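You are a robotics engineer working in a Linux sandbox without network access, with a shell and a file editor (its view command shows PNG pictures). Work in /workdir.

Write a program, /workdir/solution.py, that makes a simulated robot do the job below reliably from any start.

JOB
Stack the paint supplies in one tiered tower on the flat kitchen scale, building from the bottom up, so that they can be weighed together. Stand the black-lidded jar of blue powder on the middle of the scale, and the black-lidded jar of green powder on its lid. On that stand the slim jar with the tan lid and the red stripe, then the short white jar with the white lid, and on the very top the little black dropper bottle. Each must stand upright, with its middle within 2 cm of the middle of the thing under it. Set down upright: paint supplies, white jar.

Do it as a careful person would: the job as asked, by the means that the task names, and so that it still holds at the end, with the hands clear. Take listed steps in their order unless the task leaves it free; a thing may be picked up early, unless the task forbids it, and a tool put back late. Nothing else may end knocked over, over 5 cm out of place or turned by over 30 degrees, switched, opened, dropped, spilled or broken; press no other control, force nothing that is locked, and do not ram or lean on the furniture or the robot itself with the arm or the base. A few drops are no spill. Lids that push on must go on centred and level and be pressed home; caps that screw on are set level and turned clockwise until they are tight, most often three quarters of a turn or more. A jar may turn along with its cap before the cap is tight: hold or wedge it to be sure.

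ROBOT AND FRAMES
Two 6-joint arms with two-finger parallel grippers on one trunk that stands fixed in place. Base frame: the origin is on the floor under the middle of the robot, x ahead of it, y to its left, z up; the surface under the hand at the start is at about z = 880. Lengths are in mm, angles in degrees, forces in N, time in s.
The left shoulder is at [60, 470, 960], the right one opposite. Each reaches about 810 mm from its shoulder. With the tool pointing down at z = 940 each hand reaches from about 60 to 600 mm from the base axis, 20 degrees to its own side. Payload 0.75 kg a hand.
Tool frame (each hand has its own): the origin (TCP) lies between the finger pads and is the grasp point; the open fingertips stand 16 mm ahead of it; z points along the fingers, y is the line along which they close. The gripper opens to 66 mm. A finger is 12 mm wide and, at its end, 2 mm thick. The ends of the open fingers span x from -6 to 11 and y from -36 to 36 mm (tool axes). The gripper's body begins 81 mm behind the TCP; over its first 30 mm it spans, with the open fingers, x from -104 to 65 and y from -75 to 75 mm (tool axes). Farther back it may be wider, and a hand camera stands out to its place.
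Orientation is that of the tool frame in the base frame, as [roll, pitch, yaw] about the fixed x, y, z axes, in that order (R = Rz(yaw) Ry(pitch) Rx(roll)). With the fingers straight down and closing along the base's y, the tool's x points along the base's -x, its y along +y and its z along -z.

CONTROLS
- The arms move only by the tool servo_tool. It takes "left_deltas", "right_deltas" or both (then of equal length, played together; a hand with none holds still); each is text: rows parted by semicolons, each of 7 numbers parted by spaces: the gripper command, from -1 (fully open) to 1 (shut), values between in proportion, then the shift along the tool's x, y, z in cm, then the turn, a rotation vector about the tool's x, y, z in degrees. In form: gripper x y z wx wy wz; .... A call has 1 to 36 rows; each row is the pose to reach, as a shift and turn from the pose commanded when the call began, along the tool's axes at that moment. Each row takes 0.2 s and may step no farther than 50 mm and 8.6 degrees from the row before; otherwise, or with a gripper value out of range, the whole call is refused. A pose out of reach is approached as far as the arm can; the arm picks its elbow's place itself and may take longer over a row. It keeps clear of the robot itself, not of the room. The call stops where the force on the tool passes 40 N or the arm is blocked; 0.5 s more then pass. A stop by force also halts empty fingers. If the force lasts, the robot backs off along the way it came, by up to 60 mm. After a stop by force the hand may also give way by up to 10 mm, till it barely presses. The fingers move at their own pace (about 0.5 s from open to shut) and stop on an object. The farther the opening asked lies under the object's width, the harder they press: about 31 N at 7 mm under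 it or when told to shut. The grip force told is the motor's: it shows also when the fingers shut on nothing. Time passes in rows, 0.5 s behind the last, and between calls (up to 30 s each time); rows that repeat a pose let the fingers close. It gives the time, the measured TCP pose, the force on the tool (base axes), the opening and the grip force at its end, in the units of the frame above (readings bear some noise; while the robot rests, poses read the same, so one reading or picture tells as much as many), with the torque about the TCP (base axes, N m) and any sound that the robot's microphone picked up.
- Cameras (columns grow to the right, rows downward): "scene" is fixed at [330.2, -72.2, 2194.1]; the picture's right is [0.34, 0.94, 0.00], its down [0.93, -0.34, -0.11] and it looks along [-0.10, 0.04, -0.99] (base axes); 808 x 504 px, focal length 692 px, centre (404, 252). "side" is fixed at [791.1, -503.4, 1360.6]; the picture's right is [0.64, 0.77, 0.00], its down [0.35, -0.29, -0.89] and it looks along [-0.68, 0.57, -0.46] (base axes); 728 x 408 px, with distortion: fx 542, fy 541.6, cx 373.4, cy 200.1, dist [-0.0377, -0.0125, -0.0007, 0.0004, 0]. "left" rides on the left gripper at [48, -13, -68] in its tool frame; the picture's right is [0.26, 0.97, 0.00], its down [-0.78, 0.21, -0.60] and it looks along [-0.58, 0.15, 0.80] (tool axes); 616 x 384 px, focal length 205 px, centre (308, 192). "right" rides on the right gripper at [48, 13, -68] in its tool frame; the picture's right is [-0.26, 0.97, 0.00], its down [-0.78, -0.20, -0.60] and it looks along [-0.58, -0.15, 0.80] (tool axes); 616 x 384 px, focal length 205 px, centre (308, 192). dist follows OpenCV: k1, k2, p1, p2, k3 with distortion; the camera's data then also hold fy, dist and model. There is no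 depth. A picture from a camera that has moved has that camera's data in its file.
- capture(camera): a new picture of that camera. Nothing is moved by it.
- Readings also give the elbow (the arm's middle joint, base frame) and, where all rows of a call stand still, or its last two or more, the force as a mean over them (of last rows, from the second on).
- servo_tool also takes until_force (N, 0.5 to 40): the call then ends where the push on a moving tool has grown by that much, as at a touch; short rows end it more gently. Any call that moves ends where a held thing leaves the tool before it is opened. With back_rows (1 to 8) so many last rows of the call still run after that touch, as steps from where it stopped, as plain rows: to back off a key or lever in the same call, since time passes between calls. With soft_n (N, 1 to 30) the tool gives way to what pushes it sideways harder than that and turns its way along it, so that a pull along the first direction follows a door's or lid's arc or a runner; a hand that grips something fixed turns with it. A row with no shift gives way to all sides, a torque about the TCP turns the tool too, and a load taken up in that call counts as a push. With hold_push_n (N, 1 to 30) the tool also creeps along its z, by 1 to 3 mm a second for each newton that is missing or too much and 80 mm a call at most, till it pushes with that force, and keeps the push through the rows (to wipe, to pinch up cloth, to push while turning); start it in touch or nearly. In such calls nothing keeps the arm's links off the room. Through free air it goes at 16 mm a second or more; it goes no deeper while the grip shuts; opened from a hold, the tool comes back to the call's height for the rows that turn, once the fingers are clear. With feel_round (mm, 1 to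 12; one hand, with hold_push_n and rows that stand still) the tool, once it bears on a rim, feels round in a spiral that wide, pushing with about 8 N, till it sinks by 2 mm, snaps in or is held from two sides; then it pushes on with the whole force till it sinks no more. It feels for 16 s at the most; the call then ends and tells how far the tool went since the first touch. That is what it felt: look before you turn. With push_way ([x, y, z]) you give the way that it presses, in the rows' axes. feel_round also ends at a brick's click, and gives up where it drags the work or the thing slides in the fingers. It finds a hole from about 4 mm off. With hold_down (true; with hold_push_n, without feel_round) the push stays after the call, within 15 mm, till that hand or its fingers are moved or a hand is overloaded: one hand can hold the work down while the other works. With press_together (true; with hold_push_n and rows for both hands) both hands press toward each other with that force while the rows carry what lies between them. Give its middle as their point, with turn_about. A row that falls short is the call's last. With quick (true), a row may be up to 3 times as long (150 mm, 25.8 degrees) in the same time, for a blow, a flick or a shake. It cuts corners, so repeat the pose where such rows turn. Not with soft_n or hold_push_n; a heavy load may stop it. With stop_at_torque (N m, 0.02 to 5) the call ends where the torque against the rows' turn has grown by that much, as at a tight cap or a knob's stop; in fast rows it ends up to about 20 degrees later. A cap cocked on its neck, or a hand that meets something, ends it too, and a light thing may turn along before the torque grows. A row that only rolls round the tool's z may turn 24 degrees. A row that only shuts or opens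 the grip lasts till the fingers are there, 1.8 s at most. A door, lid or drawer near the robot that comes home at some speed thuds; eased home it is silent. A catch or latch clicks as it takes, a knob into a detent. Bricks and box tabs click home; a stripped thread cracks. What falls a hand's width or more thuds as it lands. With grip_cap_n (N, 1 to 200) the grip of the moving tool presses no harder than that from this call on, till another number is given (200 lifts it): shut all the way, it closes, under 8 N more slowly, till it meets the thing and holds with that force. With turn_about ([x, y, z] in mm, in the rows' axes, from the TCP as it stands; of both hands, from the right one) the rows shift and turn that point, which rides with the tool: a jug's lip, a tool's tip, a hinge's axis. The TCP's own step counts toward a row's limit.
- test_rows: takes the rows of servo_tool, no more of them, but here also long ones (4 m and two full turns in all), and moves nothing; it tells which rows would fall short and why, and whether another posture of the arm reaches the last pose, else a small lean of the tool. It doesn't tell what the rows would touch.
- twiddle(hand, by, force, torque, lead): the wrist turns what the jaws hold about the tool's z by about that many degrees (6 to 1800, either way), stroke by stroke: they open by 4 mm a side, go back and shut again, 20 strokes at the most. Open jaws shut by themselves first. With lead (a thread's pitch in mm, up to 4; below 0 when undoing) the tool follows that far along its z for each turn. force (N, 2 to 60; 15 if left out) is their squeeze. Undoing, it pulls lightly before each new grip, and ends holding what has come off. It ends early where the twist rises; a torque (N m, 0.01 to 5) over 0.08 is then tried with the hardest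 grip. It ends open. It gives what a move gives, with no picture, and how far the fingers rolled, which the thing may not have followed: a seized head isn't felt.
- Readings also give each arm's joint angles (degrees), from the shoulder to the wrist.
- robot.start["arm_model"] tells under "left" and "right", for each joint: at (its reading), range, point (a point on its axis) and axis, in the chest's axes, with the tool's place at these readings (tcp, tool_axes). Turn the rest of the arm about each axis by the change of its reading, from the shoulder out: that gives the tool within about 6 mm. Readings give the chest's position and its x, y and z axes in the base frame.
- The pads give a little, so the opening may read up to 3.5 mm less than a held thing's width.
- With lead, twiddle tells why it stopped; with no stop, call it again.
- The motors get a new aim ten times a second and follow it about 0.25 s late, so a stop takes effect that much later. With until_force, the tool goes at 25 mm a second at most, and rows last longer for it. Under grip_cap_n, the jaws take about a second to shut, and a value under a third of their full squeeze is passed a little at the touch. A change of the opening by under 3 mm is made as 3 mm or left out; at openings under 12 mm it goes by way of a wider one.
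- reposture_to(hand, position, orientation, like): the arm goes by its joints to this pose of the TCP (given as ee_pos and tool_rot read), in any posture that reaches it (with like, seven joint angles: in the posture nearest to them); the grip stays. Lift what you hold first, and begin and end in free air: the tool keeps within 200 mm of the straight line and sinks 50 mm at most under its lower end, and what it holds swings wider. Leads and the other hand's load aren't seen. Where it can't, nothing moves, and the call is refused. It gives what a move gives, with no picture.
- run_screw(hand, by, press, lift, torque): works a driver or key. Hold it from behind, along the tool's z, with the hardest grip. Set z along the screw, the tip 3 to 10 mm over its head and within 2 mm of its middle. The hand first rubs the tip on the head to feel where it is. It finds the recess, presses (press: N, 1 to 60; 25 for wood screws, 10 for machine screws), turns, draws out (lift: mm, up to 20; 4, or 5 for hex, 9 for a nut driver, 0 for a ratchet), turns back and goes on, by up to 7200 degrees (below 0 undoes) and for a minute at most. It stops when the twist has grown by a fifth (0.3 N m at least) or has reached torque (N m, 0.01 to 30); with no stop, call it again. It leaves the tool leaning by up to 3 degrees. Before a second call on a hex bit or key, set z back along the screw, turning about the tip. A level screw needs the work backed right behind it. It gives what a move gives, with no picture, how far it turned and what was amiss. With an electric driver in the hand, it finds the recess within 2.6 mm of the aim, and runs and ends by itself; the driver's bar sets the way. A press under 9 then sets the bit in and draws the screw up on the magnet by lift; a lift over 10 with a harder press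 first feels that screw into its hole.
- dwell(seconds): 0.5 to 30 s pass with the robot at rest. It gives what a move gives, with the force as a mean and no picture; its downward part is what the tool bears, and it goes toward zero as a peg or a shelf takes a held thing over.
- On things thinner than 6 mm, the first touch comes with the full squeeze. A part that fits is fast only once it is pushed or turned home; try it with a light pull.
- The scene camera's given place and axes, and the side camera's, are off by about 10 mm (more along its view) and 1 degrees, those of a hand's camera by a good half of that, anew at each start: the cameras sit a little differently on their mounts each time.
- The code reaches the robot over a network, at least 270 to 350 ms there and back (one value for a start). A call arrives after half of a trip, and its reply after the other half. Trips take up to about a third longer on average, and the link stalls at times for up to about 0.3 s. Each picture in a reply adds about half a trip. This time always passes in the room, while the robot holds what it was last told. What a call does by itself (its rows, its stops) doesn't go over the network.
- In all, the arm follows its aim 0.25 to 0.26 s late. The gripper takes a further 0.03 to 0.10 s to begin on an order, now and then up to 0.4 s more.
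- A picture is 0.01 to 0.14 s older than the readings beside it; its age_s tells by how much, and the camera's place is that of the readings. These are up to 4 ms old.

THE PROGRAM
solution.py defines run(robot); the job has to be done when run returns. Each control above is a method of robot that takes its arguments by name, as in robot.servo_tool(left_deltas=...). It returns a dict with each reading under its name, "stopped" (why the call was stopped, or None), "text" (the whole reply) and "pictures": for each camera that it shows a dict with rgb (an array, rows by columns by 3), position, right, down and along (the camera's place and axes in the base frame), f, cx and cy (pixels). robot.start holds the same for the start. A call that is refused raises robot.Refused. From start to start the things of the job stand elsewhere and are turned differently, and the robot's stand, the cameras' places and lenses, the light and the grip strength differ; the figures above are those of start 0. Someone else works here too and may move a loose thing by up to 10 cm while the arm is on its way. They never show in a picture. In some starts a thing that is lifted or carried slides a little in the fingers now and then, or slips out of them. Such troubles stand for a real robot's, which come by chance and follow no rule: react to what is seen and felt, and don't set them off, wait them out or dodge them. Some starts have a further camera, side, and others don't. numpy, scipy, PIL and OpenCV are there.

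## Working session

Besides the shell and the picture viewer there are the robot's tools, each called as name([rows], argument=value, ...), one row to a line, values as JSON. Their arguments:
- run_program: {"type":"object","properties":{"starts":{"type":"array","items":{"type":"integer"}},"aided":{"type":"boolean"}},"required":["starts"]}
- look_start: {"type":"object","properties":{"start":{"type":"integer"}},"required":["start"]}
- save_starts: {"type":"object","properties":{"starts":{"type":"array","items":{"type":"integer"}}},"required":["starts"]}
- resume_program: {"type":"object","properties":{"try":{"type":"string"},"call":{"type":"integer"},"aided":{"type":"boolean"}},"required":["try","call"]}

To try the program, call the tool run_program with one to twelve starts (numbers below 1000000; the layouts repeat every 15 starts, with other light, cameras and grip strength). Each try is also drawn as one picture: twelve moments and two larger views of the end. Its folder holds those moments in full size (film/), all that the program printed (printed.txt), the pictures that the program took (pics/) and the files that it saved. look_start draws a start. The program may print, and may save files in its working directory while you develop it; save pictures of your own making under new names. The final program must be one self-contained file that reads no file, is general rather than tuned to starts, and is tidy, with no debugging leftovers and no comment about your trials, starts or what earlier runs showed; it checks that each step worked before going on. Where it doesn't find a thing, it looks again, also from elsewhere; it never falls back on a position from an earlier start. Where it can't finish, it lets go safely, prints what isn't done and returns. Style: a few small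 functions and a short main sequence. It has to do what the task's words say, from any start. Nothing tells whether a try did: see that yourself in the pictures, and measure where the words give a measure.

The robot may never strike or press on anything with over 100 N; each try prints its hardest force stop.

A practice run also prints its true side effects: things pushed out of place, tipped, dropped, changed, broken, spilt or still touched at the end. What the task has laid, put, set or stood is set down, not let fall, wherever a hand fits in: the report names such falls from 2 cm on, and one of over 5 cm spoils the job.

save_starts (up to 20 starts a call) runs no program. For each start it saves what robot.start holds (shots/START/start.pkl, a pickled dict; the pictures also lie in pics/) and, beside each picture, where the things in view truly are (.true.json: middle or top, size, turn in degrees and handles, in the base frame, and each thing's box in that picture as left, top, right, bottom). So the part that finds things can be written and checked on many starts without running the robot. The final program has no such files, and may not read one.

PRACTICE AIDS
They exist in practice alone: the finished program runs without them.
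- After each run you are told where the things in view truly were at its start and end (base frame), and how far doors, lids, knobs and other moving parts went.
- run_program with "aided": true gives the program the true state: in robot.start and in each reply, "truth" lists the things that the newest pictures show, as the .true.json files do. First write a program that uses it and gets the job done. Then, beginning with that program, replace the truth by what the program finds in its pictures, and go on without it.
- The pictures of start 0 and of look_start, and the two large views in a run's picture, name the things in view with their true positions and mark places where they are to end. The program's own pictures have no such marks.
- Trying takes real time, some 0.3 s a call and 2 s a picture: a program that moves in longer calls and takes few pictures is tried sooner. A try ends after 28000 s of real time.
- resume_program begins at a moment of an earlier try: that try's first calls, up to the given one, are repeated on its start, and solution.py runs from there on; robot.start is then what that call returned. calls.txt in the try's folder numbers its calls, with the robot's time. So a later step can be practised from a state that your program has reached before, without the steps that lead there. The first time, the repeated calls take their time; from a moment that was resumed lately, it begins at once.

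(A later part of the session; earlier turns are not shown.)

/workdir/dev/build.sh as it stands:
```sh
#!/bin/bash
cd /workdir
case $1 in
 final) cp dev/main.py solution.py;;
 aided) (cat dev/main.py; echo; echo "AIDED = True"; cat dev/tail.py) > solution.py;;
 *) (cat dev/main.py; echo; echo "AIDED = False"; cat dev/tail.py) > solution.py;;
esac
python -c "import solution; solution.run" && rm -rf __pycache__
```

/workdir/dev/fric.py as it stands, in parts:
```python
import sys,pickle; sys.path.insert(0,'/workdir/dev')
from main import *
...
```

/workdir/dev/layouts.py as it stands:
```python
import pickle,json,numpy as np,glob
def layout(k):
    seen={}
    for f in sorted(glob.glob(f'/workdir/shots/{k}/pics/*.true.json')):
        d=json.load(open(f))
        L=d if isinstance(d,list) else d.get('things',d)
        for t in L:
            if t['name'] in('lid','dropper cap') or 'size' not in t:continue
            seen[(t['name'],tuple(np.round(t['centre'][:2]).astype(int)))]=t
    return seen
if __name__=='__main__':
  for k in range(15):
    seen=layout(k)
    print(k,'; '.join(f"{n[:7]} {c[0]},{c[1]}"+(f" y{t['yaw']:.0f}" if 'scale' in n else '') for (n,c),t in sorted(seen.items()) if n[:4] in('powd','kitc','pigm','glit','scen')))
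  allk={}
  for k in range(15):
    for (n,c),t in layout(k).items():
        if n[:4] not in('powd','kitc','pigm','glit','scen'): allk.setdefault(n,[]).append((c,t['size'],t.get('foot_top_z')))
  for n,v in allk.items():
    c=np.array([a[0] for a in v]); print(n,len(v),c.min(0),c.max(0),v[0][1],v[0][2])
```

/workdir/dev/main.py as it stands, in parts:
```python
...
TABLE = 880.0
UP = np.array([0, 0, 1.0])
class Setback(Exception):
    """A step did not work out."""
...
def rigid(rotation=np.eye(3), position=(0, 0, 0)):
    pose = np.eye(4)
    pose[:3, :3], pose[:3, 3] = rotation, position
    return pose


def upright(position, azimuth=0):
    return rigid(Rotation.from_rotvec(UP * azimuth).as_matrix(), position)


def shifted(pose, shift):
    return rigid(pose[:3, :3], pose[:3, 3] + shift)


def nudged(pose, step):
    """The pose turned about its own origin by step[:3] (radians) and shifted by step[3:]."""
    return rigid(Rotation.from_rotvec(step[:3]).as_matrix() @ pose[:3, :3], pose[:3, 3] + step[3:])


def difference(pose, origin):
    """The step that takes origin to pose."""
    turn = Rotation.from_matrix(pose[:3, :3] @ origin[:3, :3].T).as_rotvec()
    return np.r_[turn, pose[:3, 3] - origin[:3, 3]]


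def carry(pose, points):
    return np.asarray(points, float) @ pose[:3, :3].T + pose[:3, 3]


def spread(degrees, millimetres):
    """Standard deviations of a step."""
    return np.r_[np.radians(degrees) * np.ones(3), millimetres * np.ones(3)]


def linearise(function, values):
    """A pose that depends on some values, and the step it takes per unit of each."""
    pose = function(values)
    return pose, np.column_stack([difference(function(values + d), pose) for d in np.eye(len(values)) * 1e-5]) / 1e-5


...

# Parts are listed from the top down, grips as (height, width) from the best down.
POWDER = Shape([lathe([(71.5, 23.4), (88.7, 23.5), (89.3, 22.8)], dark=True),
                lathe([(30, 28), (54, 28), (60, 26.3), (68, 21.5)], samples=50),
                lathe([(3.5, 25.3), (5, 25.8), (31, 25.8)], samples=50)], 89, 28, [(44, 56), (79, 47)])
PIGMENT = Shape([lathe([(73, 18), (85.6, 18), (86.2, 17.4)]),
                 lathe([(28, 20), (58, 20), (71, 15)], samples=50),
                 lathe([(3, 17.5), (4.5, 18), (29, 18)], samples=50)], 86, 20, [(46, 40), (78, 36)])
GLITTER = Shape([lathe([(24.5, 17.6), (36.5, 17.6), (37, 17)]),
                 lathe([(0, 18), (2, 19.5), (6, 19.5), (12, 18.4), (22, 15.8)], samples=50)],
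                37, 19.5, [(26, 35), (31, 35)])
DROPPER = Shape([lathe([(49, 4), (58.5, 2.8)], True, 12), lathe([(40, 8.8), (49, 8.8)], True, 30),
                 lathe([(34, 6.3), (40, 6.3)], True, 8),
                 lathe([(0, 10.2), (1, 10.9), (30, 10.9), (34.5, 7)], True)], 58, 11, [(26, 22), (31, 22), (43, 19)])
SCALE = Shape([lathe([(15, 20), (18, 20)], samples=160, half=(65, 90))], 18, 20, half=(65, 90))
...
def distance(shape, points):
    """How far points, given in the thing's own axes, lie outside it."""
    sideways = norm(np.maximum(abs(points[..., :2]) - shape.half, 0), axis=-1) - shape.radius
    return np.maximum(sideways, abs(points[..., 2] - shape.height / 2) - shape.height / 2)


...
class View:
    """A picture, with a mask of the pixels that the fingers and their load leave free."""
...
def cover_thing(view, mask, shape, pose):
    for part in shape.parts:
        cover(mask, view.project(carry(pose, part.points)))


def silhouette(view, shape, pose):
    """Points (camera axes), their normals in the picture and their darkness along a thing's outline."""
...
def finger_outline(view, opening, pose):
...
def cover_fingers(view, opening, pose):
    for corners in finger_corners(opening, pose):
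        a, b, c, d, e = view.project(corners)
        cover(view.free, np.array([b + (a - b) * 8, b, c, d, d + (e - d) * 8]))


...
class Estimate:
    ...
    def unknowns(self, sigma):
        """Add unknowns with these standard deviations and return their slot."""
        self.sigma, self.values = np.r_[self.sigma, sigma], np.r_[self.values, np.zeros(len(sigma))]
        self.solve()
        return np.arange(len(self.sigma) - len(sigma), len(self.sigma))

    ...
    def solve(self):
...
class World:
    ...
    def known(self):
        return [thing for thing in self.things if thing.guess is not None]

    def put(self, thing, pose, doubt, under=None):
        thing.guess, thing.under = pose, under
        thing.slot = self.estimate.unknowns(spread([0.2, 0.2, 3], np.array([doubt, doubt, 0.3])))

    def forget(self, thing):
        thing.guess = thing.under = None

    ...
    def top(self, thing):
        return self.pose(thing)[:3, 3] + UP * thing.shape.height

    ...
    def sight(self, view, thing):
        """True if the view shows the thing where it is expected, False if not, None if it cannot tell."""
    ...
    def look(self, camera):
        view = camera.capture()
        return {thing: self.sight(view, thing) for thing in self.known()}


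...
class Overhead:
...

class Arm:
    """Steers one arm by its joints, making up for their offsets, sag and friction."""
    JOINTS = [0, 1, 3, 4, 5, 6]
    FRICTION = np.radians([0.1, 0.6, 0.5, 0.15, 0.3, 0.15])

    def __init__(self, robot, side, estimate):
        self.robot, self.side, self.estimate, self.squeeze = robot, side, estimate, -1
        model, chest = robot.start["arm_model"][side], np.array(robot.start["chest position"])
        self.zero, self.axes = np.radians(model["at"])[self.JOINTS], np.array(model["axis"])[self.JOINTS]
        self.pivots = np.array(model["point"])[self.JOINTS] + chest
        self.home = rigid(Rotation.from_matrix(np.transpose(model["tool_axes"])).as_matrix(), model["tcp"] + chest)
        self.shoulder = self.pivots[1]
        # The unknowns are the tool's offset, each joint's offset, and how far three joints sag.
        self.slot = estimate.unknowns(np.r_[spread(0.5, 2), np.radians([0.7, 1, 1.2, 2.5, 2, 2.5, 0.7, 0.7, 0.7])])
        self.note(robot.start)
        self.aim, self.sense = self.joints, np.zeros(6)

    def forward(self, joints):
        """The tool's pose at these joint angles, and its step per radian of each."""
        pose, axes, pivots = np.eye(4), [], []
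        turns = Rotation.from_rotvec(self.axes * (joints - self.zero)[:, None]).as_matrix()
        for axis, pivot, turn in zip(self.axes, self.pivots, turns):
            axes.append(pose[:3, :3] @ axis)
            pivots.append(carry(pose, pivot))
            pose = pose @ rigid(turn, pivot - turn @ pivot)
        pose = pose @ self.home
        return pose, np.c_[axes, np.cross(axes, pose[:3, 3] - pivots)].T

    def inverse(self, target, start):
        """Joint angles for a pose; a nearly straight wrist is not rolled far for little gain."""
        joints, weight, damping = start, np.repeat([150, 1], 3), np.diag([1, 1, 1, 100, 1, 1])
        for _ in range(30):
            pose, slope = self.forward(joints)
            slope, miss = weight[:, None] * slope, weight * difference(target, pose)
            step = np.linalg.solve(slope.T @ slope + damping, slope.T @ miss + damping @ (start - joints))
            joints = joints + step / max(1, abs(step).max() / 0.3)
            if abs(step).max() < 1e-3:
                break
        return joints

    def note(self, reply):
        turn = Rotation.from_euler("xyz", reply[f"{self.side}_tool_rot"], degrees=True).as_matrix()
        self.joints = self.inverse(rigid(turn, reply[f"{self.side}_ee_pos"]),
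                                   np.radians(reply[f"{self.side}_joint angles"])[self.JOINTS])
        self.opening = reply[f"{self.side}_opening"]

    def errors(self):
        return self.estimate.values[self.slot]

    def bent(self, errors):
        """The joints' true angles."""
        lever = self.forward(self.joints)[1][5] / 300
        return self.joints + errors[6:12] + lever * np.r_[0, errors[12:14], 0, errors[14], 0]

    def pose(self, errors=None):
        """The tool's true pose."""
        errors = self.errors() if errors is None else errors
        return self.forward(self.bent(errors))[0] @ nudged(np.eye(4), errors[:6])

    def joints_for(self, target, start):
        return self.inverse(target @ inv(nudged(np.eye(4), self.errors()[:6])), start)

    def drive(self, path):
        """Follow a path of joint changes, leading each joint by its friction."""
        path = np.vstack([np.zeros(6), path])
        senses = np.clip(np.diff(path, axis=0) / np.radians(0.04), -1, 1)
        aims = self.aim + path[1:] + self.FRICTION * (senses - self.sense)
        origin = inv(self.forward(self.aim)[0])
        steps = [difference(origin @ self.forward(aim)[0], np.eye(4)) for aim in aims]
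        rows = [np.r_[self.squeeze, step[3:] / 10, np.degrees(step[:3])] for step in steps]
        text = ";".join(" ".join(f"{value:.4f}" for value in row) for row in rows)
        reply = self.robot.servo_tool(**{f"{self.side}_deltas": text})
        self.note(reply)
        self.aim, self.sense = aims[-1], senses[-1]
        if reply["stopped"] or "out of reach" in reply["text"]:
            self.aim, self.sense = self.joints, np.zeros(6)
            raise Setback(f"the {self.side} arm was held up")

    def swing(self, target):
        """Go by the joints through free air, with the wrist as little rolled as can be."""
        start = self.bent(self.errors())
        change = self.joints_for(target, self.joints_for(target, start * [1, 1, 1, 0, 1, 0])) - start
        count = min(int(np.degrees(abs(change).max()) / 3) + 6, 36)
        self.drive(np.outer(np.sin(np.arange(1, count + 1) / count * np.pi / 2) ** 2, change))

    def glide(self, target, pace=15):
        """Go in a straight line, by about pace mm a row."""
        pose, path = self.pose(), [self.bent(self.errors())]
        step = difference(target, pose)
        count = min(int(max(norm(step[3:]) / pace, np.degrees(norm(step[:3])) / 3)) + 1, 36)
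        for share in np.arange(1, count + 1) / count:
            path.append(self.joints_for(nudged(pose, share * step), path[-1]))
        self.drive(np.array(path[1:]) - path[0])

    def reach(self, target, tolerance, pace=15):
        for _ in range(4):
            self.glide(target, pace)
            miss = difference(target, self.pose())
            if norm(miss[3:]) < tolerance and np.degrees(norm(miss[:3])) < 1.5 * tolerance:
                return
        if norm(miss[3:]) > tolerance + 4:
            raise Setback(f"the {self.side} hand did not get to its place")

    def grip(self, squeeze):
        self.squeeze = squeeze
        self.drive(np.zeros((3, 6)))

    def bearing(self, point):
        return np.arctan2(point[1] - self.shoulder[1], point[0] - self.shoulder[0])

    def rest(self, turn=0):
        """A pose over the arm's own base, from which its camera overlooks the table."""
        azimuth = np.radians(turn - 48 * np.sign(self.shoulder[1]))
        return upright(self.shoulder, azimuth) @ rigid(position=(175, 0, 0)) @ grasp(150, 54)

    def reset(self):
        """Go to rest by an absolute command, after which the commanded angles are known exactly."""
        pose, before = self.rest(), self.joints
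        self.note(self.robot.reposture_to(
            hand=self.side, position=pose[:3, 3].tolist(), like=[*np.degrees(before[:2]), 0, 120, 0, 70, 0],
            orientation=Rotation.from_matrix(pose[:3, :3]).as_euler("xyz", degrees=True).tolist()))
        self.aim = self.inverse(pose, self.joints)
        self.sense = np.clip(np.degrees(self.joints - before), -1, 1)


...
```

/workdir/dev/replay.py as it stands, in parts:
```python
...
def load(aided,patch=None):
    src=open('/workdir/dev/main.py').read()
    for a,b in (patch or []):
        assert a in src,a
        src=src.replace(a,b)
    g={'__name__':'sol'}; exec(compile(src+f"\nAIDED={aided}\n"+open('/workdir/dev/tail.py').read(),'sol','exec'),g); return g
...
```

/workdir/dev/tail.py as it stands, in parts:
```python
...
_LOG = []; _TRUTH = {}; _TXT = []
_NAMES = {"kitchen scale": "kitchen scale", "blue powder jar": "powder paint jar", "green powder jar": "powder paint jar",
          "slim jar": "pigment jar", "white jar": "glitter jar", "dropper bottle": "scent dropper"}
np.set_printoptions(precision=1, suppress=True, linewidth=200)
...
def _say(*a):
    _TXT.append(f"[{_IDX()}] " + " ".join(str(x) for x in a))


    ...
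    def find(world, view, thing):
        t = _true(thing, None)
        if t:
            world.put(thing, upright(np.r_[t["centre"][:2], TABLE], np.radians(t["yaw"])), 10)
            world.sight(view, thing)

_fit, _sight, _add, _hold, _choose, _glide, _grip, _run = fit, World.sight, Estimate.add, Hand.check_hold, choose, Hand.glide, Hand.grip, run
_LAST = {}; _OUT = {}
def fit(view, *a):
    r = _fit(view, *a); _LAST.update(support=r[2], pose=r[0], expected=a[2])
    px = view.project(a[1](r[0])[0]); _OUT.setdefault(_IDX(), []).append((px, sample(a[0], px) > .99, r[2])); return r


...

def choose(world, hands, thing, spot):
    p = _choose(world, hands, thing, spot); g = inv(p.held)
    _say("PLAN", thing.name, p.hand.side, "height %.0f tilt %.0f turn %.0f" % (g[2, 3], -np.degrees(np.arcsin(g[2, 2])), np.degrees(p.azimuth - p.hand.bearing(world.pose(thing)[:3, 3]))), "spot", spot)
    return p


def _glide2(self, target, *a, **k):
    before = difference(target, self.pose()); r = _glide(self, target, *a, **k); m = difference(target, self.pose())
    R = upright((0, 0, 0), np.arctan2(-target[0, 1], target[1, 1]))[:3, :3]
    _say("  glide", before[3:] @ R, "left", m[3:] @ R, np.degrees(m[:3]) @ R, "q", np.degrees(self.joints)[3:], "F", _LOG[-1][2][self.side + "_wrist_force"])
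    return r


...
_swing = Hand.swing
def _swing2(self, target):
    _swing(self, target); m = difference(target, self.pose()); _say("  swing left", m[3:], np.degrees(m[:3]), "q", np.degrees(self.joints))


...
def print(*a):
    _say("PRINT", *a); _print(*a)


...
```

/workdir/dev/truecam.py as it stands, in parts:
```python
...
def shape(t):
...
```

```bash
cd /workdir && cp dev/main.py dev/main_v1.py
python - <<'E'
s=open('dev/main.py').read()
head=s[:s.index("class Arm:")]
new='''class Arm:
    """Steers one arm by its joints, making up for their offsets, sag and friction."""
    JOINTS = [0, 1, 3, 4, 5, 6]
    FRICTION = np.radians([0.1, 0.2, 0.5, 0.15, 0.3, 0.15])
    DRAWN_IN = np.radians([-58, 128, 0, 74, 0])

    def __init__(self, robot, side, estimate):
        self.robot, self.side, self.estimate, self.squeeze = robot, side, estimate, -1
        model, chest = robot.start["arm_model"][side], np.array(robot.start["chest position"])
        self.zero, self.axes = np.radians(model["at"])[self.JOINTS], np.array(model["axis"])[self.JOINTS]
        self.pivots, self.limits = np.array(model["point"])[self.JOINTS] + chest, np.radians(model["range"])[self.JOINTS]
        self.home = rigid(Rotation.from_matrix(np.transpose(model["tool_axes"])).as_matrix(), model["tcp"] + chest)
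        self.shoulder = self.pivots[1]
        # The unknowns are the tool's offset, each joint's offset, and how far three joints sag.
        self.slot = estimate.unknowns(np.r_[spread(0.5, 2), np.radians([0.7, 1, 1.2, 2.5, 2, 2.5, 0.7, 0.7, 0.7])])
        self.note(robot.start)
        self.aim, self.lead = self.joints, np.zeros(6)

    def forward(self, joints):
        """The tool's pose at these joint angles, and its step per radian of each."""
        pose, axes, pivots = np.eye(4), [], []
        turns = Rotation.from_rotvec(self.axes * (joints - self.zero)[:, None]).as_matrix()
        for axis, pivot, turn in zip(self.axes, self.pivots, turns):
            axes.append(pose[:3, :3] @ axis)
            pivots.append(carry(pose, pivot))
            pose = pose @ rigid(turn, pivot - turn @ pivot)
        pose = pose @ self.home
        return pose, np.c_[axes, np.cross(axes, pose[:3, 3] - pivots)].T

    def inverse(self, target, start):
        """Joint angles for a pose; a nearly straight wrist is not rolled far for little gain."""
        joints, weight, damping = start, np.repeat([150, 1], 3), np.diag([1, 1, 1, 100, 1, 1])
        for _ in range(30):
            pose, slope = self.forward(joints)
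            slope, miss = weight[:, None] * slope, weight * difference(target, pose)
            step = np.linalg.solve(slope.T @ slope + damping, slope.T @ miss + damping @ (start - joints))
            joints = joints + step / max(1, abs(step).max() / 0.3)
            if abs(step).max() < 1e-3:
                break
        return joints

    def note(self, reply):
        turn = Rotation.from_euler("xyz", reply[f"{self.side}_tool_rot"], degrees=True).as_matrix()
        self.joints = self.inverse(rigid(turn, reply[f"{self.side}_ee_pos"]),
                                   np.radians(reply[f"{self.side}_joint angles"])[self.JOINTS])
        self.opening = reply[f"{self.side}_opening"]

    def errors(self):
        return self.estimate.values[self.slot]

    def bent(self, errors):
        """The joints' true angles."""
        lever = self.forward(self.joints)[1][5] / 300
        return self.joints + errors[6:12] + lever * np.r_[0, errors[12:14], 0, errors[14], 0]

    def pose(self, errors=None):
        """The tool's true pose."""
        errors = self.errors() if errors is None else errors
        return self.forward(self.bent(errors))[0] @ nudged(np.eye(4), errors[:6])

    def bearing(self, point):
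        return np.arctan2(point[1] - self.shoulder[1], point[0] - self.shoulder[0])

    def joints_for(self, target, start=None):
        """True joint angles for a pose: next to the given ones, or else with the wrist little rolled."""
        if start is None:
            facing = self.bearing(target[:3, 3]) * self.axes[0, 2]
            start = self.joints_for(target, np.r_[facing, np.radians([0, 100, 0, 60, 0])])
        return self.inverse(target @ inv(nudged(np.eye(4), self.errors()[:6])), start)

    def can_take(self, target):
        joints = self.joints_for(target)
        return np.all(abs(joints - self.limits.mean(1)) < np.diff(self.limits)[:, 0] / 2 - 0.15)

    def lead_for(self, joints, sense):
        """How far the aim must lie from joints that move in this sense; the shoulder's share grows with its load."""
        lever = -self.forward(joints)[1][5, 1]
        return self.FRICTION * sense + np.eye(6)[1] * np.radians(lever * (0.0014 * sense[1] - 0.0033))

    def drive(self, path):
        """Follow a path of joint changes."""
        senses = np.clip(np.diff(path, axis=0, prepend=0) / np.radians(0.04), -1, 1)
        leads = np.array([self.lead_for(self.joints + change, sense) for change, sense in zip(path, senses)])
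        aims = self.aim + path + leads - self.lead
        origin = inv(self.forward(self.aim)[0])
        steps = [difference(origin @ self.forward(aim)[0], np.eye(4)) for aim in aims]
        rows = [np.r_[self.squeeze, step[3:] / 10, np.degrees(step[:3])] for step in steps]
        text = ";".join(" ".join(f"{value:.4f}" for value in row) for row in rows)
        reply = self.robot.servo_tool(**{f"{self.side}_deltas": text})
        self.note(reply)
        self.aim, self.lead = aims[-1], leads[-1]
        if reply["stopped"] or "out of reach" in reply["text"]:
            self.aim, self.lead = self.joints, np.zeros(6)
            raise Setback(f"the {self.side} hand's move ended early: {reply['stopped'] or 'out of reach'}")

    def swing(self, joints):
        """Go straight to these true joint angles, easing in and out."""
        change = joints - self.bent(self.errors())
        count = min(int(np.degrees(abs(change).max()) / 3) + 6, 36)
        self.drive(np.outer(np.sin(np.arange(1, count + 1) / count * np.pi / 2) ** 2, change))

    def glide(self, target, pace=15):
        """Go in a straight line, by about pace mm a row."""
        pose, path = self.pose(), [self.bent(self.errors())]
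        step = difference(target, pose)
        count = min(int(max(norm(step[3:]) / pace, np.degrees(norm(step[:3])) / 3)) + 1, 36)
        for share in np.arange(1, count + 1) / count:
            path.append(self.joints_for(nudged(pose, share * step), path[-1]))
        self.drive(np.array(path[1:]) - path[0])

    def reach(self, target, tolerance, pace=15):
        for _ in range(4):
            self.glide(target, pace)
            miss = difference(target, self.pose())
            if norm(miss[3:]) < tolerance and np.degrees(norm(miss[:3])) < 1.5 * tolerance:
                return
        if norm(miss[3:]) > tolerance + 4:
            raise Setback(f"the {self.side} hand did not get to its place")

    def grip(self, squeeze):
        self.squeeze = squeeze
        self.drive(np.zeros((3, 6)))

    def rest(self, turn=0):
        """A pose over the arm's own base, from which its camera overlooks the table."""
        return self.forward(np.r_[np.radians(48 + turn), self.DRAWN_IN])[0]

    def reset(self):
        """Go to rest by an absolute command, after which the aim is known exactly."""
        pose, before = self.rest(), self.joints
        self.note(self.robot.reposture_to(
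            hand=self.side, position=pose[:3, 3].tolist(), like=[48, -58, 0, 128, 0, 74, 0],
            orientation=Rotation.from_matrix(pose[:3, :3]).as_euler("xyz", degrees=True).tolist()))
        self.aim = self.inverse(pose, self.joints)
        self.lead = self.aim - self.joints


class Hand(Arm):
    """An arm with its camera and what it holds."""

    def __init__(self, robot, side, estimate):
        super().__init__(robot, side, estimate)
        self.load = self.held = None
        view = View(robot.start["pictures"][side])
        self.told_mount = inv(view.told) @ self.forward(self.joints)[0]
        self.mount = fit(view, view.free, lambda pose: finger_outline(view, self.opening, pose), self.told_mount,
                         np.diag(spread(0.35, 6) ** 2))[0]

    def capture(self):
        view = View(self.robot.capture(camera=self.side)["pictures"][self.side])
        self.joints = self.inverse(view.told @ self.told_mount, self.joints)
        view.slot, view.range, view.place = self.slot, 650, lambda errors: self.pose(errors) @ inv(self.mount)
        cover_fingers(view, self.opening, self.mount)
        if self.load:
            self.check_hold(view)
            cover_thing(view, view.free, self.load.shape, self.mount @ self.held)
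        return view

    def holds(self):
        return self.load is not None and self.opening > self.load.shape.radius

    def check_hold(self, view):
        """Make sure that the load is still between the fingers, and follow it if it slides."""
        if not self.holds():
            raise Setback(f"the {self.load.name} is not in the hand")
        expected, slope = linearise(lambda v: self.mount @ nudged(np.eye(4), v) @ self.held, np.zeros(6))
        covariance = slope @ np.diag(spread([1, 4, 1], np.array([4, 0.7, 4])) ** 2) @ slope.T
        pose, _, support = fit(view, view.free, lambda p: silhouette(view, self.load.shape, p), expected, covariance)
        if support > 0.3:
            self.held = inv(self.mount) @ pose

    def foot(self):
        return (self.pose() @ self.held)[:3, 3]


# ---------------------------------------------------------------- planning

def block(x, y, z):
    """Points that fill a box."""
    return np.array(list(product(*(np.linspace(a, b, int(abs(b - a) / 14) + 2) for a, b in (x, y, z)))))


def gripper(side):
    """Points on the open gripper, its camera and the wrist, in the tool's axes."""
    finger = np.vstack([block((-3, 8), (33, 36), (4, 16)), block((-13, 13), (34, 46), (-16, -6)),
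                        block((-22, 22), (38, 60), (-70, -30))])
    half = np.vstack([finger, block((-25, 25), (0, 75), (-111, -81)), block((-30, 30), (0, 35), (-230, -125)),
                      block((-104, -35), (0, 25), (-115, -70))])
    camera = block((30, 66), (-10, 36), (-108, -68)) * [1, -1 if side == "left" else 1, 1]
    return np.vstack([half, half * [1, -1, 1], camera])


GRIPPER = {side: gripper(side) for side in ("left", "right")}
Plan = namedtuple("Plan", "cost hand thing grasp spot", defaults=(np.inf, None, None, None, None))


def grasps(hand, shape, pose):
    """Poses of the tool in a thing's axes, each with how far it is from the handiest one."""
    lying = abs(pose[2, 2]) < 0.5
    ahead = -UP if lying else (pose[:3, 3] - hand.shoulder) * [1, 1, 0]
    heading = np.arctan2(*(ahead @ pose[:3, :3])[1::-1])
    short = max(21 - shape.radius, 0) * lying
    for (rank, height), tilt, turn in product(enumerate(shape.grips), range(15, 65, 5), range(-60, 61, 10)):
        tool = rigid(Rotation.from_euler("y", 90 + tilt, degrees=True).as_matrix(), (-short, 0, height))
        cost = 1.5 * rank + abs(turn) / 20 + ((tilt - (25 if lying else 48)) / 20) ** 2
        yield cost, upright((0, 0, 0), heading + np.radians(turn)) @ tool


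def hovering(tool, up):
    """The tool's pose above a grasp and a little back from it."""
    return shifted(tool, up * (UP - 0.55 * tool[:3, 2] * [1, 1, 0]))


def holding(hand, held, spot, back=0, up=0):
    """The tool's pose that stands a thing, held like this, on a spot or back from it and above it."""
    tool = inv(held)
    facing = upright((-back, 0, up), np.arctan2(tool[0, 1], tool[1, 1]))
    return upright(spot, hand.bearing(spot)) @ facing @ tool


def beside(hand, held, spot, origin):
    """Where a held thing leaves the view of the spot free, on the side that it comes from."""
    turn = np.copysign(125 / norm(spot - hand.shoulder), hand.bearing(origin) - hand.bearing(spot))
    aside = carry(upright(hand.shoulder, turn), spot - hand.shoulder)
    return holding(hand, held, aside, 80, 35 + max(0, TABLE + 90 - spot[2]))


def between(poses):
    return [nudged(a, t * difference(b, a)) for a, b in zip(poses, poses[1:]) for t in (0, 0.3, 0.6)] + poses[-1:]


def posture(hand, pose):
    """How far the arm is stretched at this pose, and its wrist and elbow."""
    wrist = pose[:3, 3] - 200 * pose[:3, 2]
    stretch = norm(wrist - hand.shoulder)
    along = (wrist - hand.shoulder) / stretch
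    across = UP - along * along[2]
    return stretch, wrist, (wrist + hand.shoulder) / 2 + across / norm(across) * np.sqrt(max(303 ** 2 - stretch ** 2 / 4, 0))


def crowding(world, hand, poses, thing=None, held=None):
    """A cost for coming near the table or any thing but this one, which may be held; infinite for touching."""
    body = GRIPPER[hand.side]
    if held is not None:
        body = np.vstack([body] + [carry(held, part.points[::5]) for part in thing.shape.parts])
    points = np.vstack([carry(pose, body) for pose in poses])
    forearm = np.vstack([np.linspace(*posture(hand, pose)[1:], 12) for pose in poses])
    gaps = [points[:, 2].min() - TABLE]
    for other in world.known():
        if other is not thing:
            inward = inv(world.pose(other))
            gaps.append(min(distance(other.shape, carry(inward, points)).min(),
                            distance(other.shape, carry(inward, forearm)).min() - 35))
    return sum(np.inf if gap < 3 else (12 / gap) ** 2 for gap in gaps)


def strain(hand, poses):
    """A cost for an arm that is nearly stretched out; infinite out of reach or too near the shoulder."""
    cost = 0
    for pose in poses:
        stretch, wrist, _ = posture(hand, pose)
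        if not 130 < stretch < 597 or (wrist - hand.shoulder)[:2] @ (pose[:3, 3] - hand.shoulder)[:2] < 6000:
            return np.inf
        cost = max(cost, (max(stretch - 560, 0) / 15) ** 2)
    return cost


def delivery(world, hand, thing, held, spot, origin):
    """The cost of standing a thing, held like this, on the spot."""
    coming = [beside(hand, held, spot, origin), holding(hand, held, spot, up=22)]
    leaving = [holding(hand, held, spot), holding(hand, held, spot, 80, 25)]
    cost = strain(hand, coming + leaving)
    if cost < np.inf:
        cost += max(crowding(world, hand, between(coming), thing, held), crowding(world, hand, between(leaving), thing))
    return cost


def choose(world, hands, thing, pose, spot):
    """The hand and the grasp that get the thing from this pose to the spot with most room to spare."""
    best, foot, deliveries = Plan(), pose[:3, 3], {}
    options = [Plan(cost + norm(foot - hand.shoulder) / 80, hand, thing, grasp, spot)
               for hand in hands for cost, grasp in grasps(hand, thing.shape, pose)]
    for plan in sorted(options, key=lambda option: option.cost):
        hand, taking = plan.hand, [hovering(pose @ plan.grasp, up) for up in (130, 50, 0)]
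        cost = plan.cost + strain(hand, taking)
        if cost < best.cost:
            kind = hand, *plan.grasp[2, 2:].round(3)
            if kind not in deliveries:
                deliveries[kind] = delivery(world, hand, thing, inv(plan.grasp), spot, foot)
            cost += deliveries[kind]
        if cost < best.cost:
            cost += crowding(world, hand, between(taking), thing)
        if cost < best.cost and hand.can_take(taking[0]) and hand.can_take(taking[-1]):
            best = plan._replace(cost=cost)
    return best


def free_spots(world, near):
    """Places on the table in front of the robot with room round them, the nearest first."""
    spots = np.array(list(product(range(240, 441, 40), range(-320, 321, 40), [TABLE])))
    for thing in world.known():
        spots = spots[distance(thing.shape, carry(inv(world.pose(thing)), spots + 10 * UP)) > 65]
    return sorted(spots, key=lambda spot: norm(spot - near))


def plan_move(world, hands, thing, goal):
    """A move that takes the thing to the goal, or else to a place from where a second move will."""
    pose = world.pose(thing)
    best = choose(world, hands, thing, pose, goal)
    for spot in free_spots(world, (150, 0, TABLE))[:12]:
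        if best.cost > 22:
            first = choose(world, hands, thing, pose, spot)
            if first.cost < best.cost:
                cost = first.cost + choose(world, hands, thing, upright(spot), goal).cost
                best = first._replace(cost=cost) if cost < best.cost else best
    if best.hand is None:
        raise Setback(f"no hand can get the {thing.name} to its place")
    return best


# ---------------------------------------------------------------- finding things

def find(world, view, thing):
    raise NotImplementedError


def survey(world, overhead, hands):
    """Make sure of where every thing stands."""
    view = overhead.capture()
    for thing in world.known():
        if world.sight(view, thing) is False and not thing.under:
            world.forget(thing)
    for thing in world.things:
        if thing.guess is None:
            find(world, view, thing)
    for hand in hands:
        world.look(hand)


# ---------------------------------------------------------------- the steps

def travel(world, hand, target):
    """Go through free air to the target, drawing the arm in on the way where things are in between."""
    def cost(way):
        path = np.vstack([np.linspace(a, b, int(abs(b - a).max() / 0.04) + 2) for a, b in zip(way, way[1:])])
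        poses = [hand.forward(joints)[0] for joints in path]
        return len(way) / 4 + crowding(world, hand, poses, hand.load, hand.held if hand.load else None)

    start, goal = hand.bent(hand.errors()), hand.joints_for(target)
    stops = [np.r_[joints[0], hand.DRAWN_IN] for joints in (start, goal)]
    for joints in min(([start, *some, goal] for some in (stops, stops[:1], stops[1:], [])), key=cost)[1:]:
        hand.swing(joints)


def pick(world, plan):
    """Close in on the thing, looking at it on the way, take it and lift it."""
    hand, thing = plan.hand, plan.thing
    travel(world, hand, hovering(world.pose(thing) @ plan.grasp, 130))
    for up, tolerance in ((75, 5), (40, 2.5), (18, 1.5), (0, 1.5)):
        if world.look(hand)[thing] is False:
            world.forget(thing)
            raise Setback(f"the {thing.name} is not where it was")
        hand.reach(hovering(world.pose(thing) @ plan.grasp, up), tolerance, pace=5 + up / 7)
    hand.grip(1)
    taken = hand.pose()
    hand.load, hand.held = thing, inv(taken) @ world.pose(thing)
    hand.held[1, 3] -= carry(hand.held, UP * plan.grasp[2, 3])[1]
    world.forget(thing)
    for pose in (shifted(taken, 30 * UP), hovering(taken, 130)):
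        hand.glide(pose, pace=10)
        hand.capture()


def set_down(world, hand, spot):
    """Lower the load onto the spot until it sinks no more, let go and draw back."""
    for up, tolerance in ((22, 4), (6, 2)):
        hand.reach(holding(hand, hand.held, spot, up=up), tolerance, pace=4 + up / 2)
        hand.capture()
    stalls = 0
    for _ in range(8):
        height = hand.foot()[2]
        hand.glide(shifted(hand.pose(), -2.5 * UP), pace=1.3)
        stalls += height - hand.foot()[2] < 1
        if stalls and hand.foot()[2] < spot[2] + 1.5 * stalls:
            break
    hand.capture()
    thing, place = hand.load, hand.foot()
    hand.grip(-1)
    hand.load = None
    world.put(thing, upright((*place[:2], spot[2])), 2)
    hand.glide(holding(hand, hand.held, place, 80, 25), pace=8)
    if world.look(hand)[thing] is False:
        world.forget(thing)
        raise Setback(f"the {thing.name} does not stand where it was set")


def stack(world, hands, thing, under):
    goal, origin = world.top(under), world.pose(thing)[:3, 3]
    plan = plan_move(world, hands, thing, goal)
    hand = plan.hand
    pick(world, plan)
    travel(world, hand, beside(hand, hand.held, plan.spot, origin))
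    world.look(hand)
    set_down(world, hand, world.top(under) if plan.spot is goal else plan.spot)
    if norm(world.pose(thing)[:3, 3] - world.top(under)) < 10:
        thing.under = under
    travel(world, hand, hand.rest())


def withdraw(world, hand):
    """Back away, stand any load on a free place, and go to rest with open fingers."""
    if not hand.holds():
        hand.load = None
    if norm(hand.pose()[:3, 3] - hand.rest()[:3, 3]) > 40:
        hand.glide(shifted(hand.pose(), 20 * UP - 80 * hand.pose()[:3, 2]), pace=10)
    if hand.load:
        origin = hand.foot()
        spot = min(free_spots(world, origin), key=lambda spot: norm(spot - hand.shoulder) / 80
                   + delivery(world, hand, hand.load, hand.held, spot, origin))
        travel(world, hand, beside(hand, hand.held, spot, origin))
        set_down(world, hand, spot)
    travel(world, hand, hand.rest())
    hand.grip(-1)
    hand.reset()


def run(robot):
    world = World()
    overhead = Overhead(robot, world.estimate)
    hands = [Hand(robot, side, world.estimate) for side in ("left", "right")]
    for hand in hands:
        hand.reset()
    for _ in range(10):
        survey(world, overhead, hands)
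        steps = [step for step in zip(world.supplies, [world.scale] + world.supplies) if not step[0].under]
        if not steps:
            break
        try:
            stack(world, hands, *steps[0])
        except Setback as setback:
            print(setback)
            for hand in hands:
                withdraw(world, hand)
'''
head=head.replace("grips as (height, width) from the best down","the heights to grip at from the best down")
head=head.replace("[(44, 56), (79, 47)]","(44, 79)").replace("[(46, 40), (78, 36)]","(46, 78)").replace("[(26, 35), (31, 35)]","(26, 31)").replace("[(26, 22), (31, 22), (43, 19)]","(26, 31, 43)")
head=head.replace('''    def put(self, thing, pose, doubt, under=None):
        thing.guess, thing.under = pose, under
''','''    def put(self, thing, pose, doubt):
        thing.guess = pose
''')
open('dev/main.py','w').write(head+new)

t=open('dev/tail.py').read()
t=t.replace('''        if t:
            world.put(thing, upright(np.r_[t["centre"][:2], TABLE], np.radians(t["yaw"])), 10)
''','''        if t:
            pose = upright(np.r_[t["centre"][:2], t["foot_top_z"][0]], np.radians(t["yaw"]))
            if t["tilt"] > 30:
                lid = min((l for l in _TRUTH["now"] if l["name"] in ("lid", "dropper cap")), key=lambda l: norm(np.subtract(l["centre"], t["centre"])))
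                z = np.subtract(lid["centre"], t["centre"]); z = z / norm(z); y = np.cross(z, -UP); y /= norm(y)
                pose = rigid(np.c_[np.cross(y, z), y, z], t["centre"] - z * {89: 43, 86: 41, 37: 17, 58: 22}[thing.shape.height])
            world.put(thing, pose, 10)
''')
a=t.index("def choose("); b=t.index("def _glide2")
t=t[:a]+'''def plan_move(world, hands, thing, goal):
    p = _choose(world, hands, thing, goal); g = p.grasp; T = world.pose(thing) @ g
    _say("PLAN", thing.name, p.hand.side, "cost %.1f height %.0f tilt %.0f" % (p.cost, g[2, 3], -np.degrees(np.arcsin(g[2, 2]))), "q", np.degrees(p.hand.joints_for(T)), "spot", p.spot, "" if p.spot is goal else "RELAY")
    return p


'''+t[b:]
t=t.replace("Hand.check_hold, choose, Hand.glide","Hand.check_hold, plan_move, Hand.glide")
t=t.replace("_swing(self, target); m = difference(target, self.pose())","_swing(self, target); m = difference(self.forward(target)[0], self.forward(self.bent(self.errors()))[0])")
open('dev/tail.py','w').write(t)
E
cat > dev/plantest.py <<'E'
import sys,pickle,time; sys.path.insert(0,'/workdir/dev')
import main
from main import *
from layouts import layout
class R: pass
r=R(); r.start=pickle.load(open('/workdir/shots/0/start.pkl','rb'))
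def setup(k,rng=None):
    w=World(); hands=[Hand(r,s,w.estimate) for s in('left','right')]
    L=layout(k); g=lambda n:[t for (m,c),t in L.items() if m==n]
    pw=sorted(g('powder paint jar'),key=lambda t:-t['centre'][1])
    for th,t in zip(w.things,pw+g('pigment jar')+g('glitter jar')+g('scent dropper')+g('kitchen scale')):
        w.put(th,upright(t['centre'][:2]+[880],np.radians(t['yaw'])),1)
    for h in hands: h.joints=np.r_[np.radians(48),h.DRAWN_IN]; h.opening=66
    return w,hands
def simulate(w,hands):
    out=[]; M=dict(dip=0,step=0,turn=0,j46=0,gap=999,swings=0)
    def drive(self,path):
        P=[self.forward(self.joints+d)[0] for d in np.vstack([np.zeros(6),path])]; z=np.array([p[2,3] for p in P])
        M['dip']=max(M['dip'],min(z[0],z[-1])-z.min()); D=np.array([difference(b,a) for a,b in zip(P,P[1:])])
        M['step']=max(M['step'],norm(D[:,3:],axis=1).max()); M['turn']=max(M['turn'],np.degrees(norm(D[:,:3],axis=1).max()))
        if sys._getframe(1).f_code.co_name=='swing':
            M['swings']+=1; body=GRIPPER[self.side]
            if self.load: body=np.vstack([body]+[carry(self.held,p.points) for p in self.load.shape.parts])
            pts=np.vstack([carry(p,body) for p in P])
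            for o in w.known(): M['gap']=min(M['gap'],distance(o.shape,carry(inv(w.pose(o)),pts)).min())
        self.joints=self.joints+path[-1]; M['j46']=max(M['j46'],np.degrees(abs(self.joints[[3,5]]).max()))
    Hand.drive=drive; Hand.capture=lambda s:None; World.look=lambda s,c:{t:True for t in s.things}
    def sd(world,hand,spot):
        hand.glide(holding(hand,hand.held,spot,up=22)); hand.glide(holding(hand,hand.held,spot)); th=hand.load; hand.load=None
        world.put(th,upright(spot),2); hand.glide(holding(hand,hand.held,spot,80,25))
    def pm(world,hands,thing,goal):
        p=PM(world,hands,thing,goal); G=p.grasp
        out.append('%s%s h%.0f a%.0f c%.0f%s'%(p.thing.name[0].upper(),p.hand.side[0],G[2,3],-np.degrees(np.arcsin(G[2,2])),p.cost,'' if p.spot is goal else ' RELAY%s'%p.spot[:2])); return p
    main.set_down=sd; main.plan_move=pm
    for _ in range(10):
        steps=[s for s in zip(w.supplies,[w.scale]+w.supplies) if not s[0].under]
        if not steps: break
        try: main.stack(w,hands,*steps[0])
        except Setback as e: out.append('NONE '+str(e)); break
    return ' | '.join(out),{a:round(float(b)) for a,b in M.items()}
PM=main.plan_move
if __name__=='__main__':
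  for k in map(int,sys.argv[1:] or range(15)):
    t0=time.time(); print(k,*simulate(*setup(k)),'%.0fs'%(time.time()-t0),flush=True)
E
python dev/plantest.py
```

```text
0 Bl h44 a50 c5 | Gr h44 a55 c7 | Sr h46 a50 c4 | Wl h26 a40 c10 | Dl h26 a35 c8 {'dip': 0, 'step': 24, 'turn': 1, 'j46': 32, 'gap': 47, 'swings': 15} 1s
1 Bl h44 a50 c4 | Gr h79 a55 c9 | Sr h46 a45 c5 | Wl h26 a40 c10 | Dl h26 a35 c8 {'dip': 0, 'step': 23, 'turn': 2, 'j46': 26, 'gap': 47, 'swings': 15} 2s
2 Bl h44 a45 c6 | Gr h44 a55 c8 | Sr h46 a40 c6 | Wl h26 a45 c9 | Dl h26 a40 c7 {'dip': 0, 'step': 23, 'turn': 2, 'j46': 0, 'gap': 46, 'swings': 15} 2s
3 Bl h44 a50 c4 | Gr h79 a50 c8 | Sr h46 a40 c6 | Wl h26 a45 c9 | Dl h26 a40 c7 {'dip': 0, 'step': 23, 'turn': 2, 'j46': 0, 'gap': 47, 'swings': 15} 2s
4 Bl h44 a50 c6 | Gr h44 a50 c6 | Sr h46 a50 c3 | Wl h26 a35 c12 | Dl h43 a25 c13 {'dip': 0, 'step': 26, 'turn': 3, 'j46': 0, 'gap': 47, 'swings': 15} 2s
5 Bl h44 a50 c5 | Gr h79 a60 c9 | Sr h46 a50 c5 | Wl h26 a40 c10 | Dl h26 a35 c8 {'dip': 0, 'step': 23, 'turn': 2, 'j46': 0, 'gap': 47, 'swings': 15} 2s
6 Bl h44 a50 c5 | Gr h44 a55 c8 | Sr h46 a50 c5 | Wl h26 a35 c11 | Dl h26 a35 c10 {'dip': 0, 'step': 24, 'turn': 2, 'j46': 138, 'gap': 47, 'swings': 15} 2s
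7 Bl h44 a50 c6 | Gr h79 a55 c9 | Sr h46 a45 c5 | Wl h26 a35 c15 | Dl h43 a25 c15 {'dip': 0, 'step': 25, 'turn': 2, 'j46': 106, 'gap': 47, 'swings': 15} 2s
8 Bl h44 a50 c5 | Gr h44 a50 c7 | Sr h46 a50 c7 | Wl h26 a40 c10 | Dl h26 a35 c8 {'dip': 0, 'step': 23, 'turn': 2, 'j46': 0, 'gap': 47, 'swings': 15} 1s
9 Bl h44 a50 c4 | Gr h44 a55 c7 | Sr h46 a50 c5 | Wr h26 a35 c14 | Dl h43 a25 c16 {'dip': 0, 'step': 25, 'turn': 2, 'j46': 56, 'gap': -16, 'swings': 19} 2s
10 Bl h44 a50 c4 | Gr h44 a45 c9 | Sr h46 a45 c6 | Wl h26 a50 c9 | Dl h26 a40 c7 {'dip': 14, 'step': 23, 'turn': 3, 'j46': 98, 'gap': 32, 'swings': 15} 2s
11 Bl h44 a50 c4 | Gr h44 a55 c8 | Sr h46 a40 c5 | Wl h26 a45 c9 | Dl h26 a40 c7 {'dip': 0, 'step': 23, 'turn': 3, 'j46': 26, 'gap': 47, 'swings': 15} 2s
12 Bl h44 a50 c5 | Gr h44 a45 c10 | Sr h46 a40 c6 | Wl h26 a40 c10 | Dl h26 a35 c8 {'dip': 15, 'step': 24, 'turn': 3, 'j46': 100, 'gap': 44, 'swings': 15} 2s
13 Bl h44 a45 c5 | Gr h79 a60 c8 | Sr h46 a50 c5 | Wl h26 a40 c10 | Dl h26 a35 c9 {'dip': 0, 'step': 23, 'turn': 2, 'j46': 0, 'gap': 46, 'swings': 15} 2s
14 Bl h44 a50 c6 | Gr h44 a50 c6 | Sr h46 a50 c5 | Wl h26 a35 c16 | Dl h43 a25 c17 {'dip': 0, 'step': 25, 'turn': 2, 'j46': 0, 'gap': 47, 'swings': 15} 2s
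```

```bash
cd /workdir && python - <<'E'
s=open('dev/main.py').read()
def rep(a,b):
    global s
    assert s.count(a)==1,(s.count(a),a); s=s.replace(a,b)
rep('''    def can_take(self, target):
        joints = self.joints_for(target)
        return np.all(abs(joints - self.limits.mean(1)) < np.diff(self.limits)[:, 0] / 2 - 0.15)
''','''    def twist(self, joints):
        """A cost for a rolled forearm; infinite near a joint's limit."""
        within = (joints > self.limits[:, 0] + 0.15) & (joints < self.limits[:, 1] - 0.15)
        return 2 * joints[3] ** 2 if within.all() else np.inf
''')
rep('''        if cost < best.cost and hand.can_take(taking[0]) and hand.can_take(taking[-1]):
            best = plan._replace(cost=cost)
''','''        if cost < best.cost:
            high, held = hand.joints_for(taking[0]), inv(plan.grasp)
            cost += max(hand.twist(high), hand.twist(hand.joints_for(taking[-1])))
        if cost < best.cost:
            cost += route(world, hand, hand.joints_for(hand.rest()), high)[0]
            cost += route(world, hand, high, hand.joints_for(beside(hand, held, spot, foot)), thing, held)[0]
        if cost < best.cost:
            best = plan._replace(cost=cost)
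''')
rep('''def delivery(''','''def route(world, hand, start, goal, thing=None, held=None):
    """The cost and the stops of the best way between joint angles: direct, or with the arm drawn in."""
    def cost(stops):
        path = np.vstack([np.linspace(a, b, int(abs(b - a).max() / 0.04) + 2) for a, b in zip([start] + stops, stops)])
        return len(stops) - 1 + 3 * crowding(world, hand, [hand.forward(joints)[0] for joints in path], thing, held)

    first, second = (np.r_[joints[0], hand.DRAWN_IN] for joints in (start, goal))
    ways = [first, second, goal], [first, goal], [second, goal], [goal]
    return min(zip(map(cost, ways), ways), key=lambda way: way[0])


def delivery(''')
a=s.index("def travel("); b=s.index("def pick(")
s=s[:a]+'''def travel(world, hand, target):
    for joints in route(world, hand, hand.bent(hand.errors()), hand.joints_for(target), hand.load, hand.held)[1]:
        hand.swing(joints)


'''+s[b:]
rep("    if held is not None:\n","    if thing and held is not None:\n")
open('dev/main.py','w').write(s)
E
python dev/plantest.py
```

```text
0 Bl h44 a50 c5 | Gr h44 a55 c8 | Sr h46 a50 c4 | Wl h26 a40 c11 | Dl h26 a35 c9 {'dip': 0, 'step': 24, 'turn': 1, 'j46': 32, 'gap': 47, 'swings': 15} 3s
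1 Bl h44 a50 c4 | Gr h79 a55 c10 | Sr h46 a45 c5 | Wl h26 a40 c10 | Dl h26 a35 c8 {'dip': 0, 'step': 23, 'turn': 2, 'j46': 26, 'gap': 47, 'swings': 15} 3s
2 Bl h44 a45 c6 | Gr h44 a55 c9 | Sr h46 a40 c6 | Wl h26 a45 c10 | Dl h26 a40 c8 {'dip': 0, 'step': 23, 'turn': 2, 'j46': 0, 'gap': 46, 'swings': 15} 3s
3 Bl h44 a50 c5 | Gr h79 a50 c9 | Sr h46 a40 c6 | Wl h26 a45 c10 | Dl h26 a40 c8 {'dip': 0, 'step': 23, 'turn': 2, 'j46': 0, 'gap': 47, 'swings': 15} 3s
4 Bl h44 a50 c6 | Gr h44 a50 c7 | Sr h46 a50 c4 | Wl h26 a35 c12 | Dl h43 a25 c13 {'dip': 0, 'step': 26, 'turn': 3, 'j46': 0, 'gap': 47, 'swings': 15} 3s
5 Bl h44 a50 c6 | Gr h79 a60 c9 | Sr h46 a50 c6 | Wl h26 a40 c10 | Dl h26 a35 c8 {'dip': 0, 'step': 23, 'turn': 2, 'j46': 0, 'gap': 47, 'swings': 15} 3s
6 Bl h44 a45 c6 | Gr h44 a55 c9 | Sr h46 a45 c6 | Wl h26 a40 c11 | Dl h26 a35 c10 {'dip': 0, 'step': 24, 'turn': 2, 'j46': 26, 'gap': 46, 'swings': 15} 3s
7 Bl h44 a50 c6 | Gr h79 a55 c9 | Sr h46 a45 c5 | Wl h31 a35 c17 | Dl h43 a25 c16 {'dip': 0, 'step': 25, 'turn': 2, 'j46': 0, 'gap': 47, 'swings': 15} 3s
8 Bl h44 a45 c5 | Gr h44 a50 c7 | Sr h46 a50 c7 | Wl h26 a40 c10 | Dl h26 a35 c8 {'dip': 0, 'step': 23, 'turn': 2, 'j46': 0, 'gap': 46, 'swings': 15} 3s
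9 Bl h44 a50 c5 | Gr h44 a55 c7 | Sr h46 a45 c5 | Wl h26 a35 c16 | Dl h43 a25 c17 {'dip': 0, 'step': 25, 'turn': 2, 'j46': 0, 'gap': 47, 'swings': 15} 3s
10 Bl h44 a45 c5 | Gr h79 a55 c11 | Sr h46 a45 c6 | Wl h26 a50 c10 | Dl h26 a40 c8 {'dip': 0, 'step': 22, 'turn': 3, 'j46': 45, 'gap': 46, 'swings': 15} 5s
11 Bl h44 a50 c5 | Gr h44 a55 c8 | Sr h46 a40 c6 | Wl h26 a45 c10 | Dl h26 a40 c8 {'dip': 0, 'step': 23, 'turn': 3, 'j46': 26, 'gap': 47, 'swings': 15} 3s
12 Bl h44 a50 c5 | Gr h44 a55 c11 | Sr h46 a40 c7 | Wl h31 a40 c11 | Dl h26 a35 c8 {'dip': 0, 'step': 24, 'turn': 3, 'j46': 42, 'gap': 47, 'swings': 15} 4s
13 Bl h44 a45 c6 | Gr h79 a60 c9 | Sr h46 a50 c5 | Wl h26 a40 c11 | Dl h26 a35 c9 {'dip': 0, 'step': 23, 'turn': 2, 'j46': 0, 'gap': 46, 'swings': 15} 3s
14 Bl h44 a50 c6 | Gr h44 a50 c7 | Sr h46 a50 c5 | Wl h26 a35 c16 | Dl h43 a25 c17 {'dip': 0, 'step': 25, 'turn': 2, 'j46': 0, 'gap': 47, 'swings': 15} 3s
```

```bash
cd /workdir && dev/build.sh aided && cat > dev/sum.py <<'E'
"""short summary of runs: plans, prints, final offsets"""
import sys,pickle,numpy as np,glob,re
def final(run):
    L=pickle.load(open(run+'/log.pkl','rb'))
    T=[r['truth'] for n,kw,r in L if isinstance(r,dict) and r.get('truth') and n=='capture']
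    return L,T
for run in sys.argv[1:]:
    t=open(run+'/trace.txt').read().split('\n'); print('==',run,len(t))
    for l in t:
        if 'PRINT' in l or 'RELAY' in l or 'Error' in l or 'REFUSED' in l: print('  ',l[:170])
    f=[re.match(r'\[(\d+)\] +sight (\w+) (\w+)',l).groups() for l in t if ' False ' in l]
    print('   false sights:',' '.join(f'{a}{b[0]}:{c[:3]}' for a,b,c in f)[:500])
E
```

```text
(no output)
```

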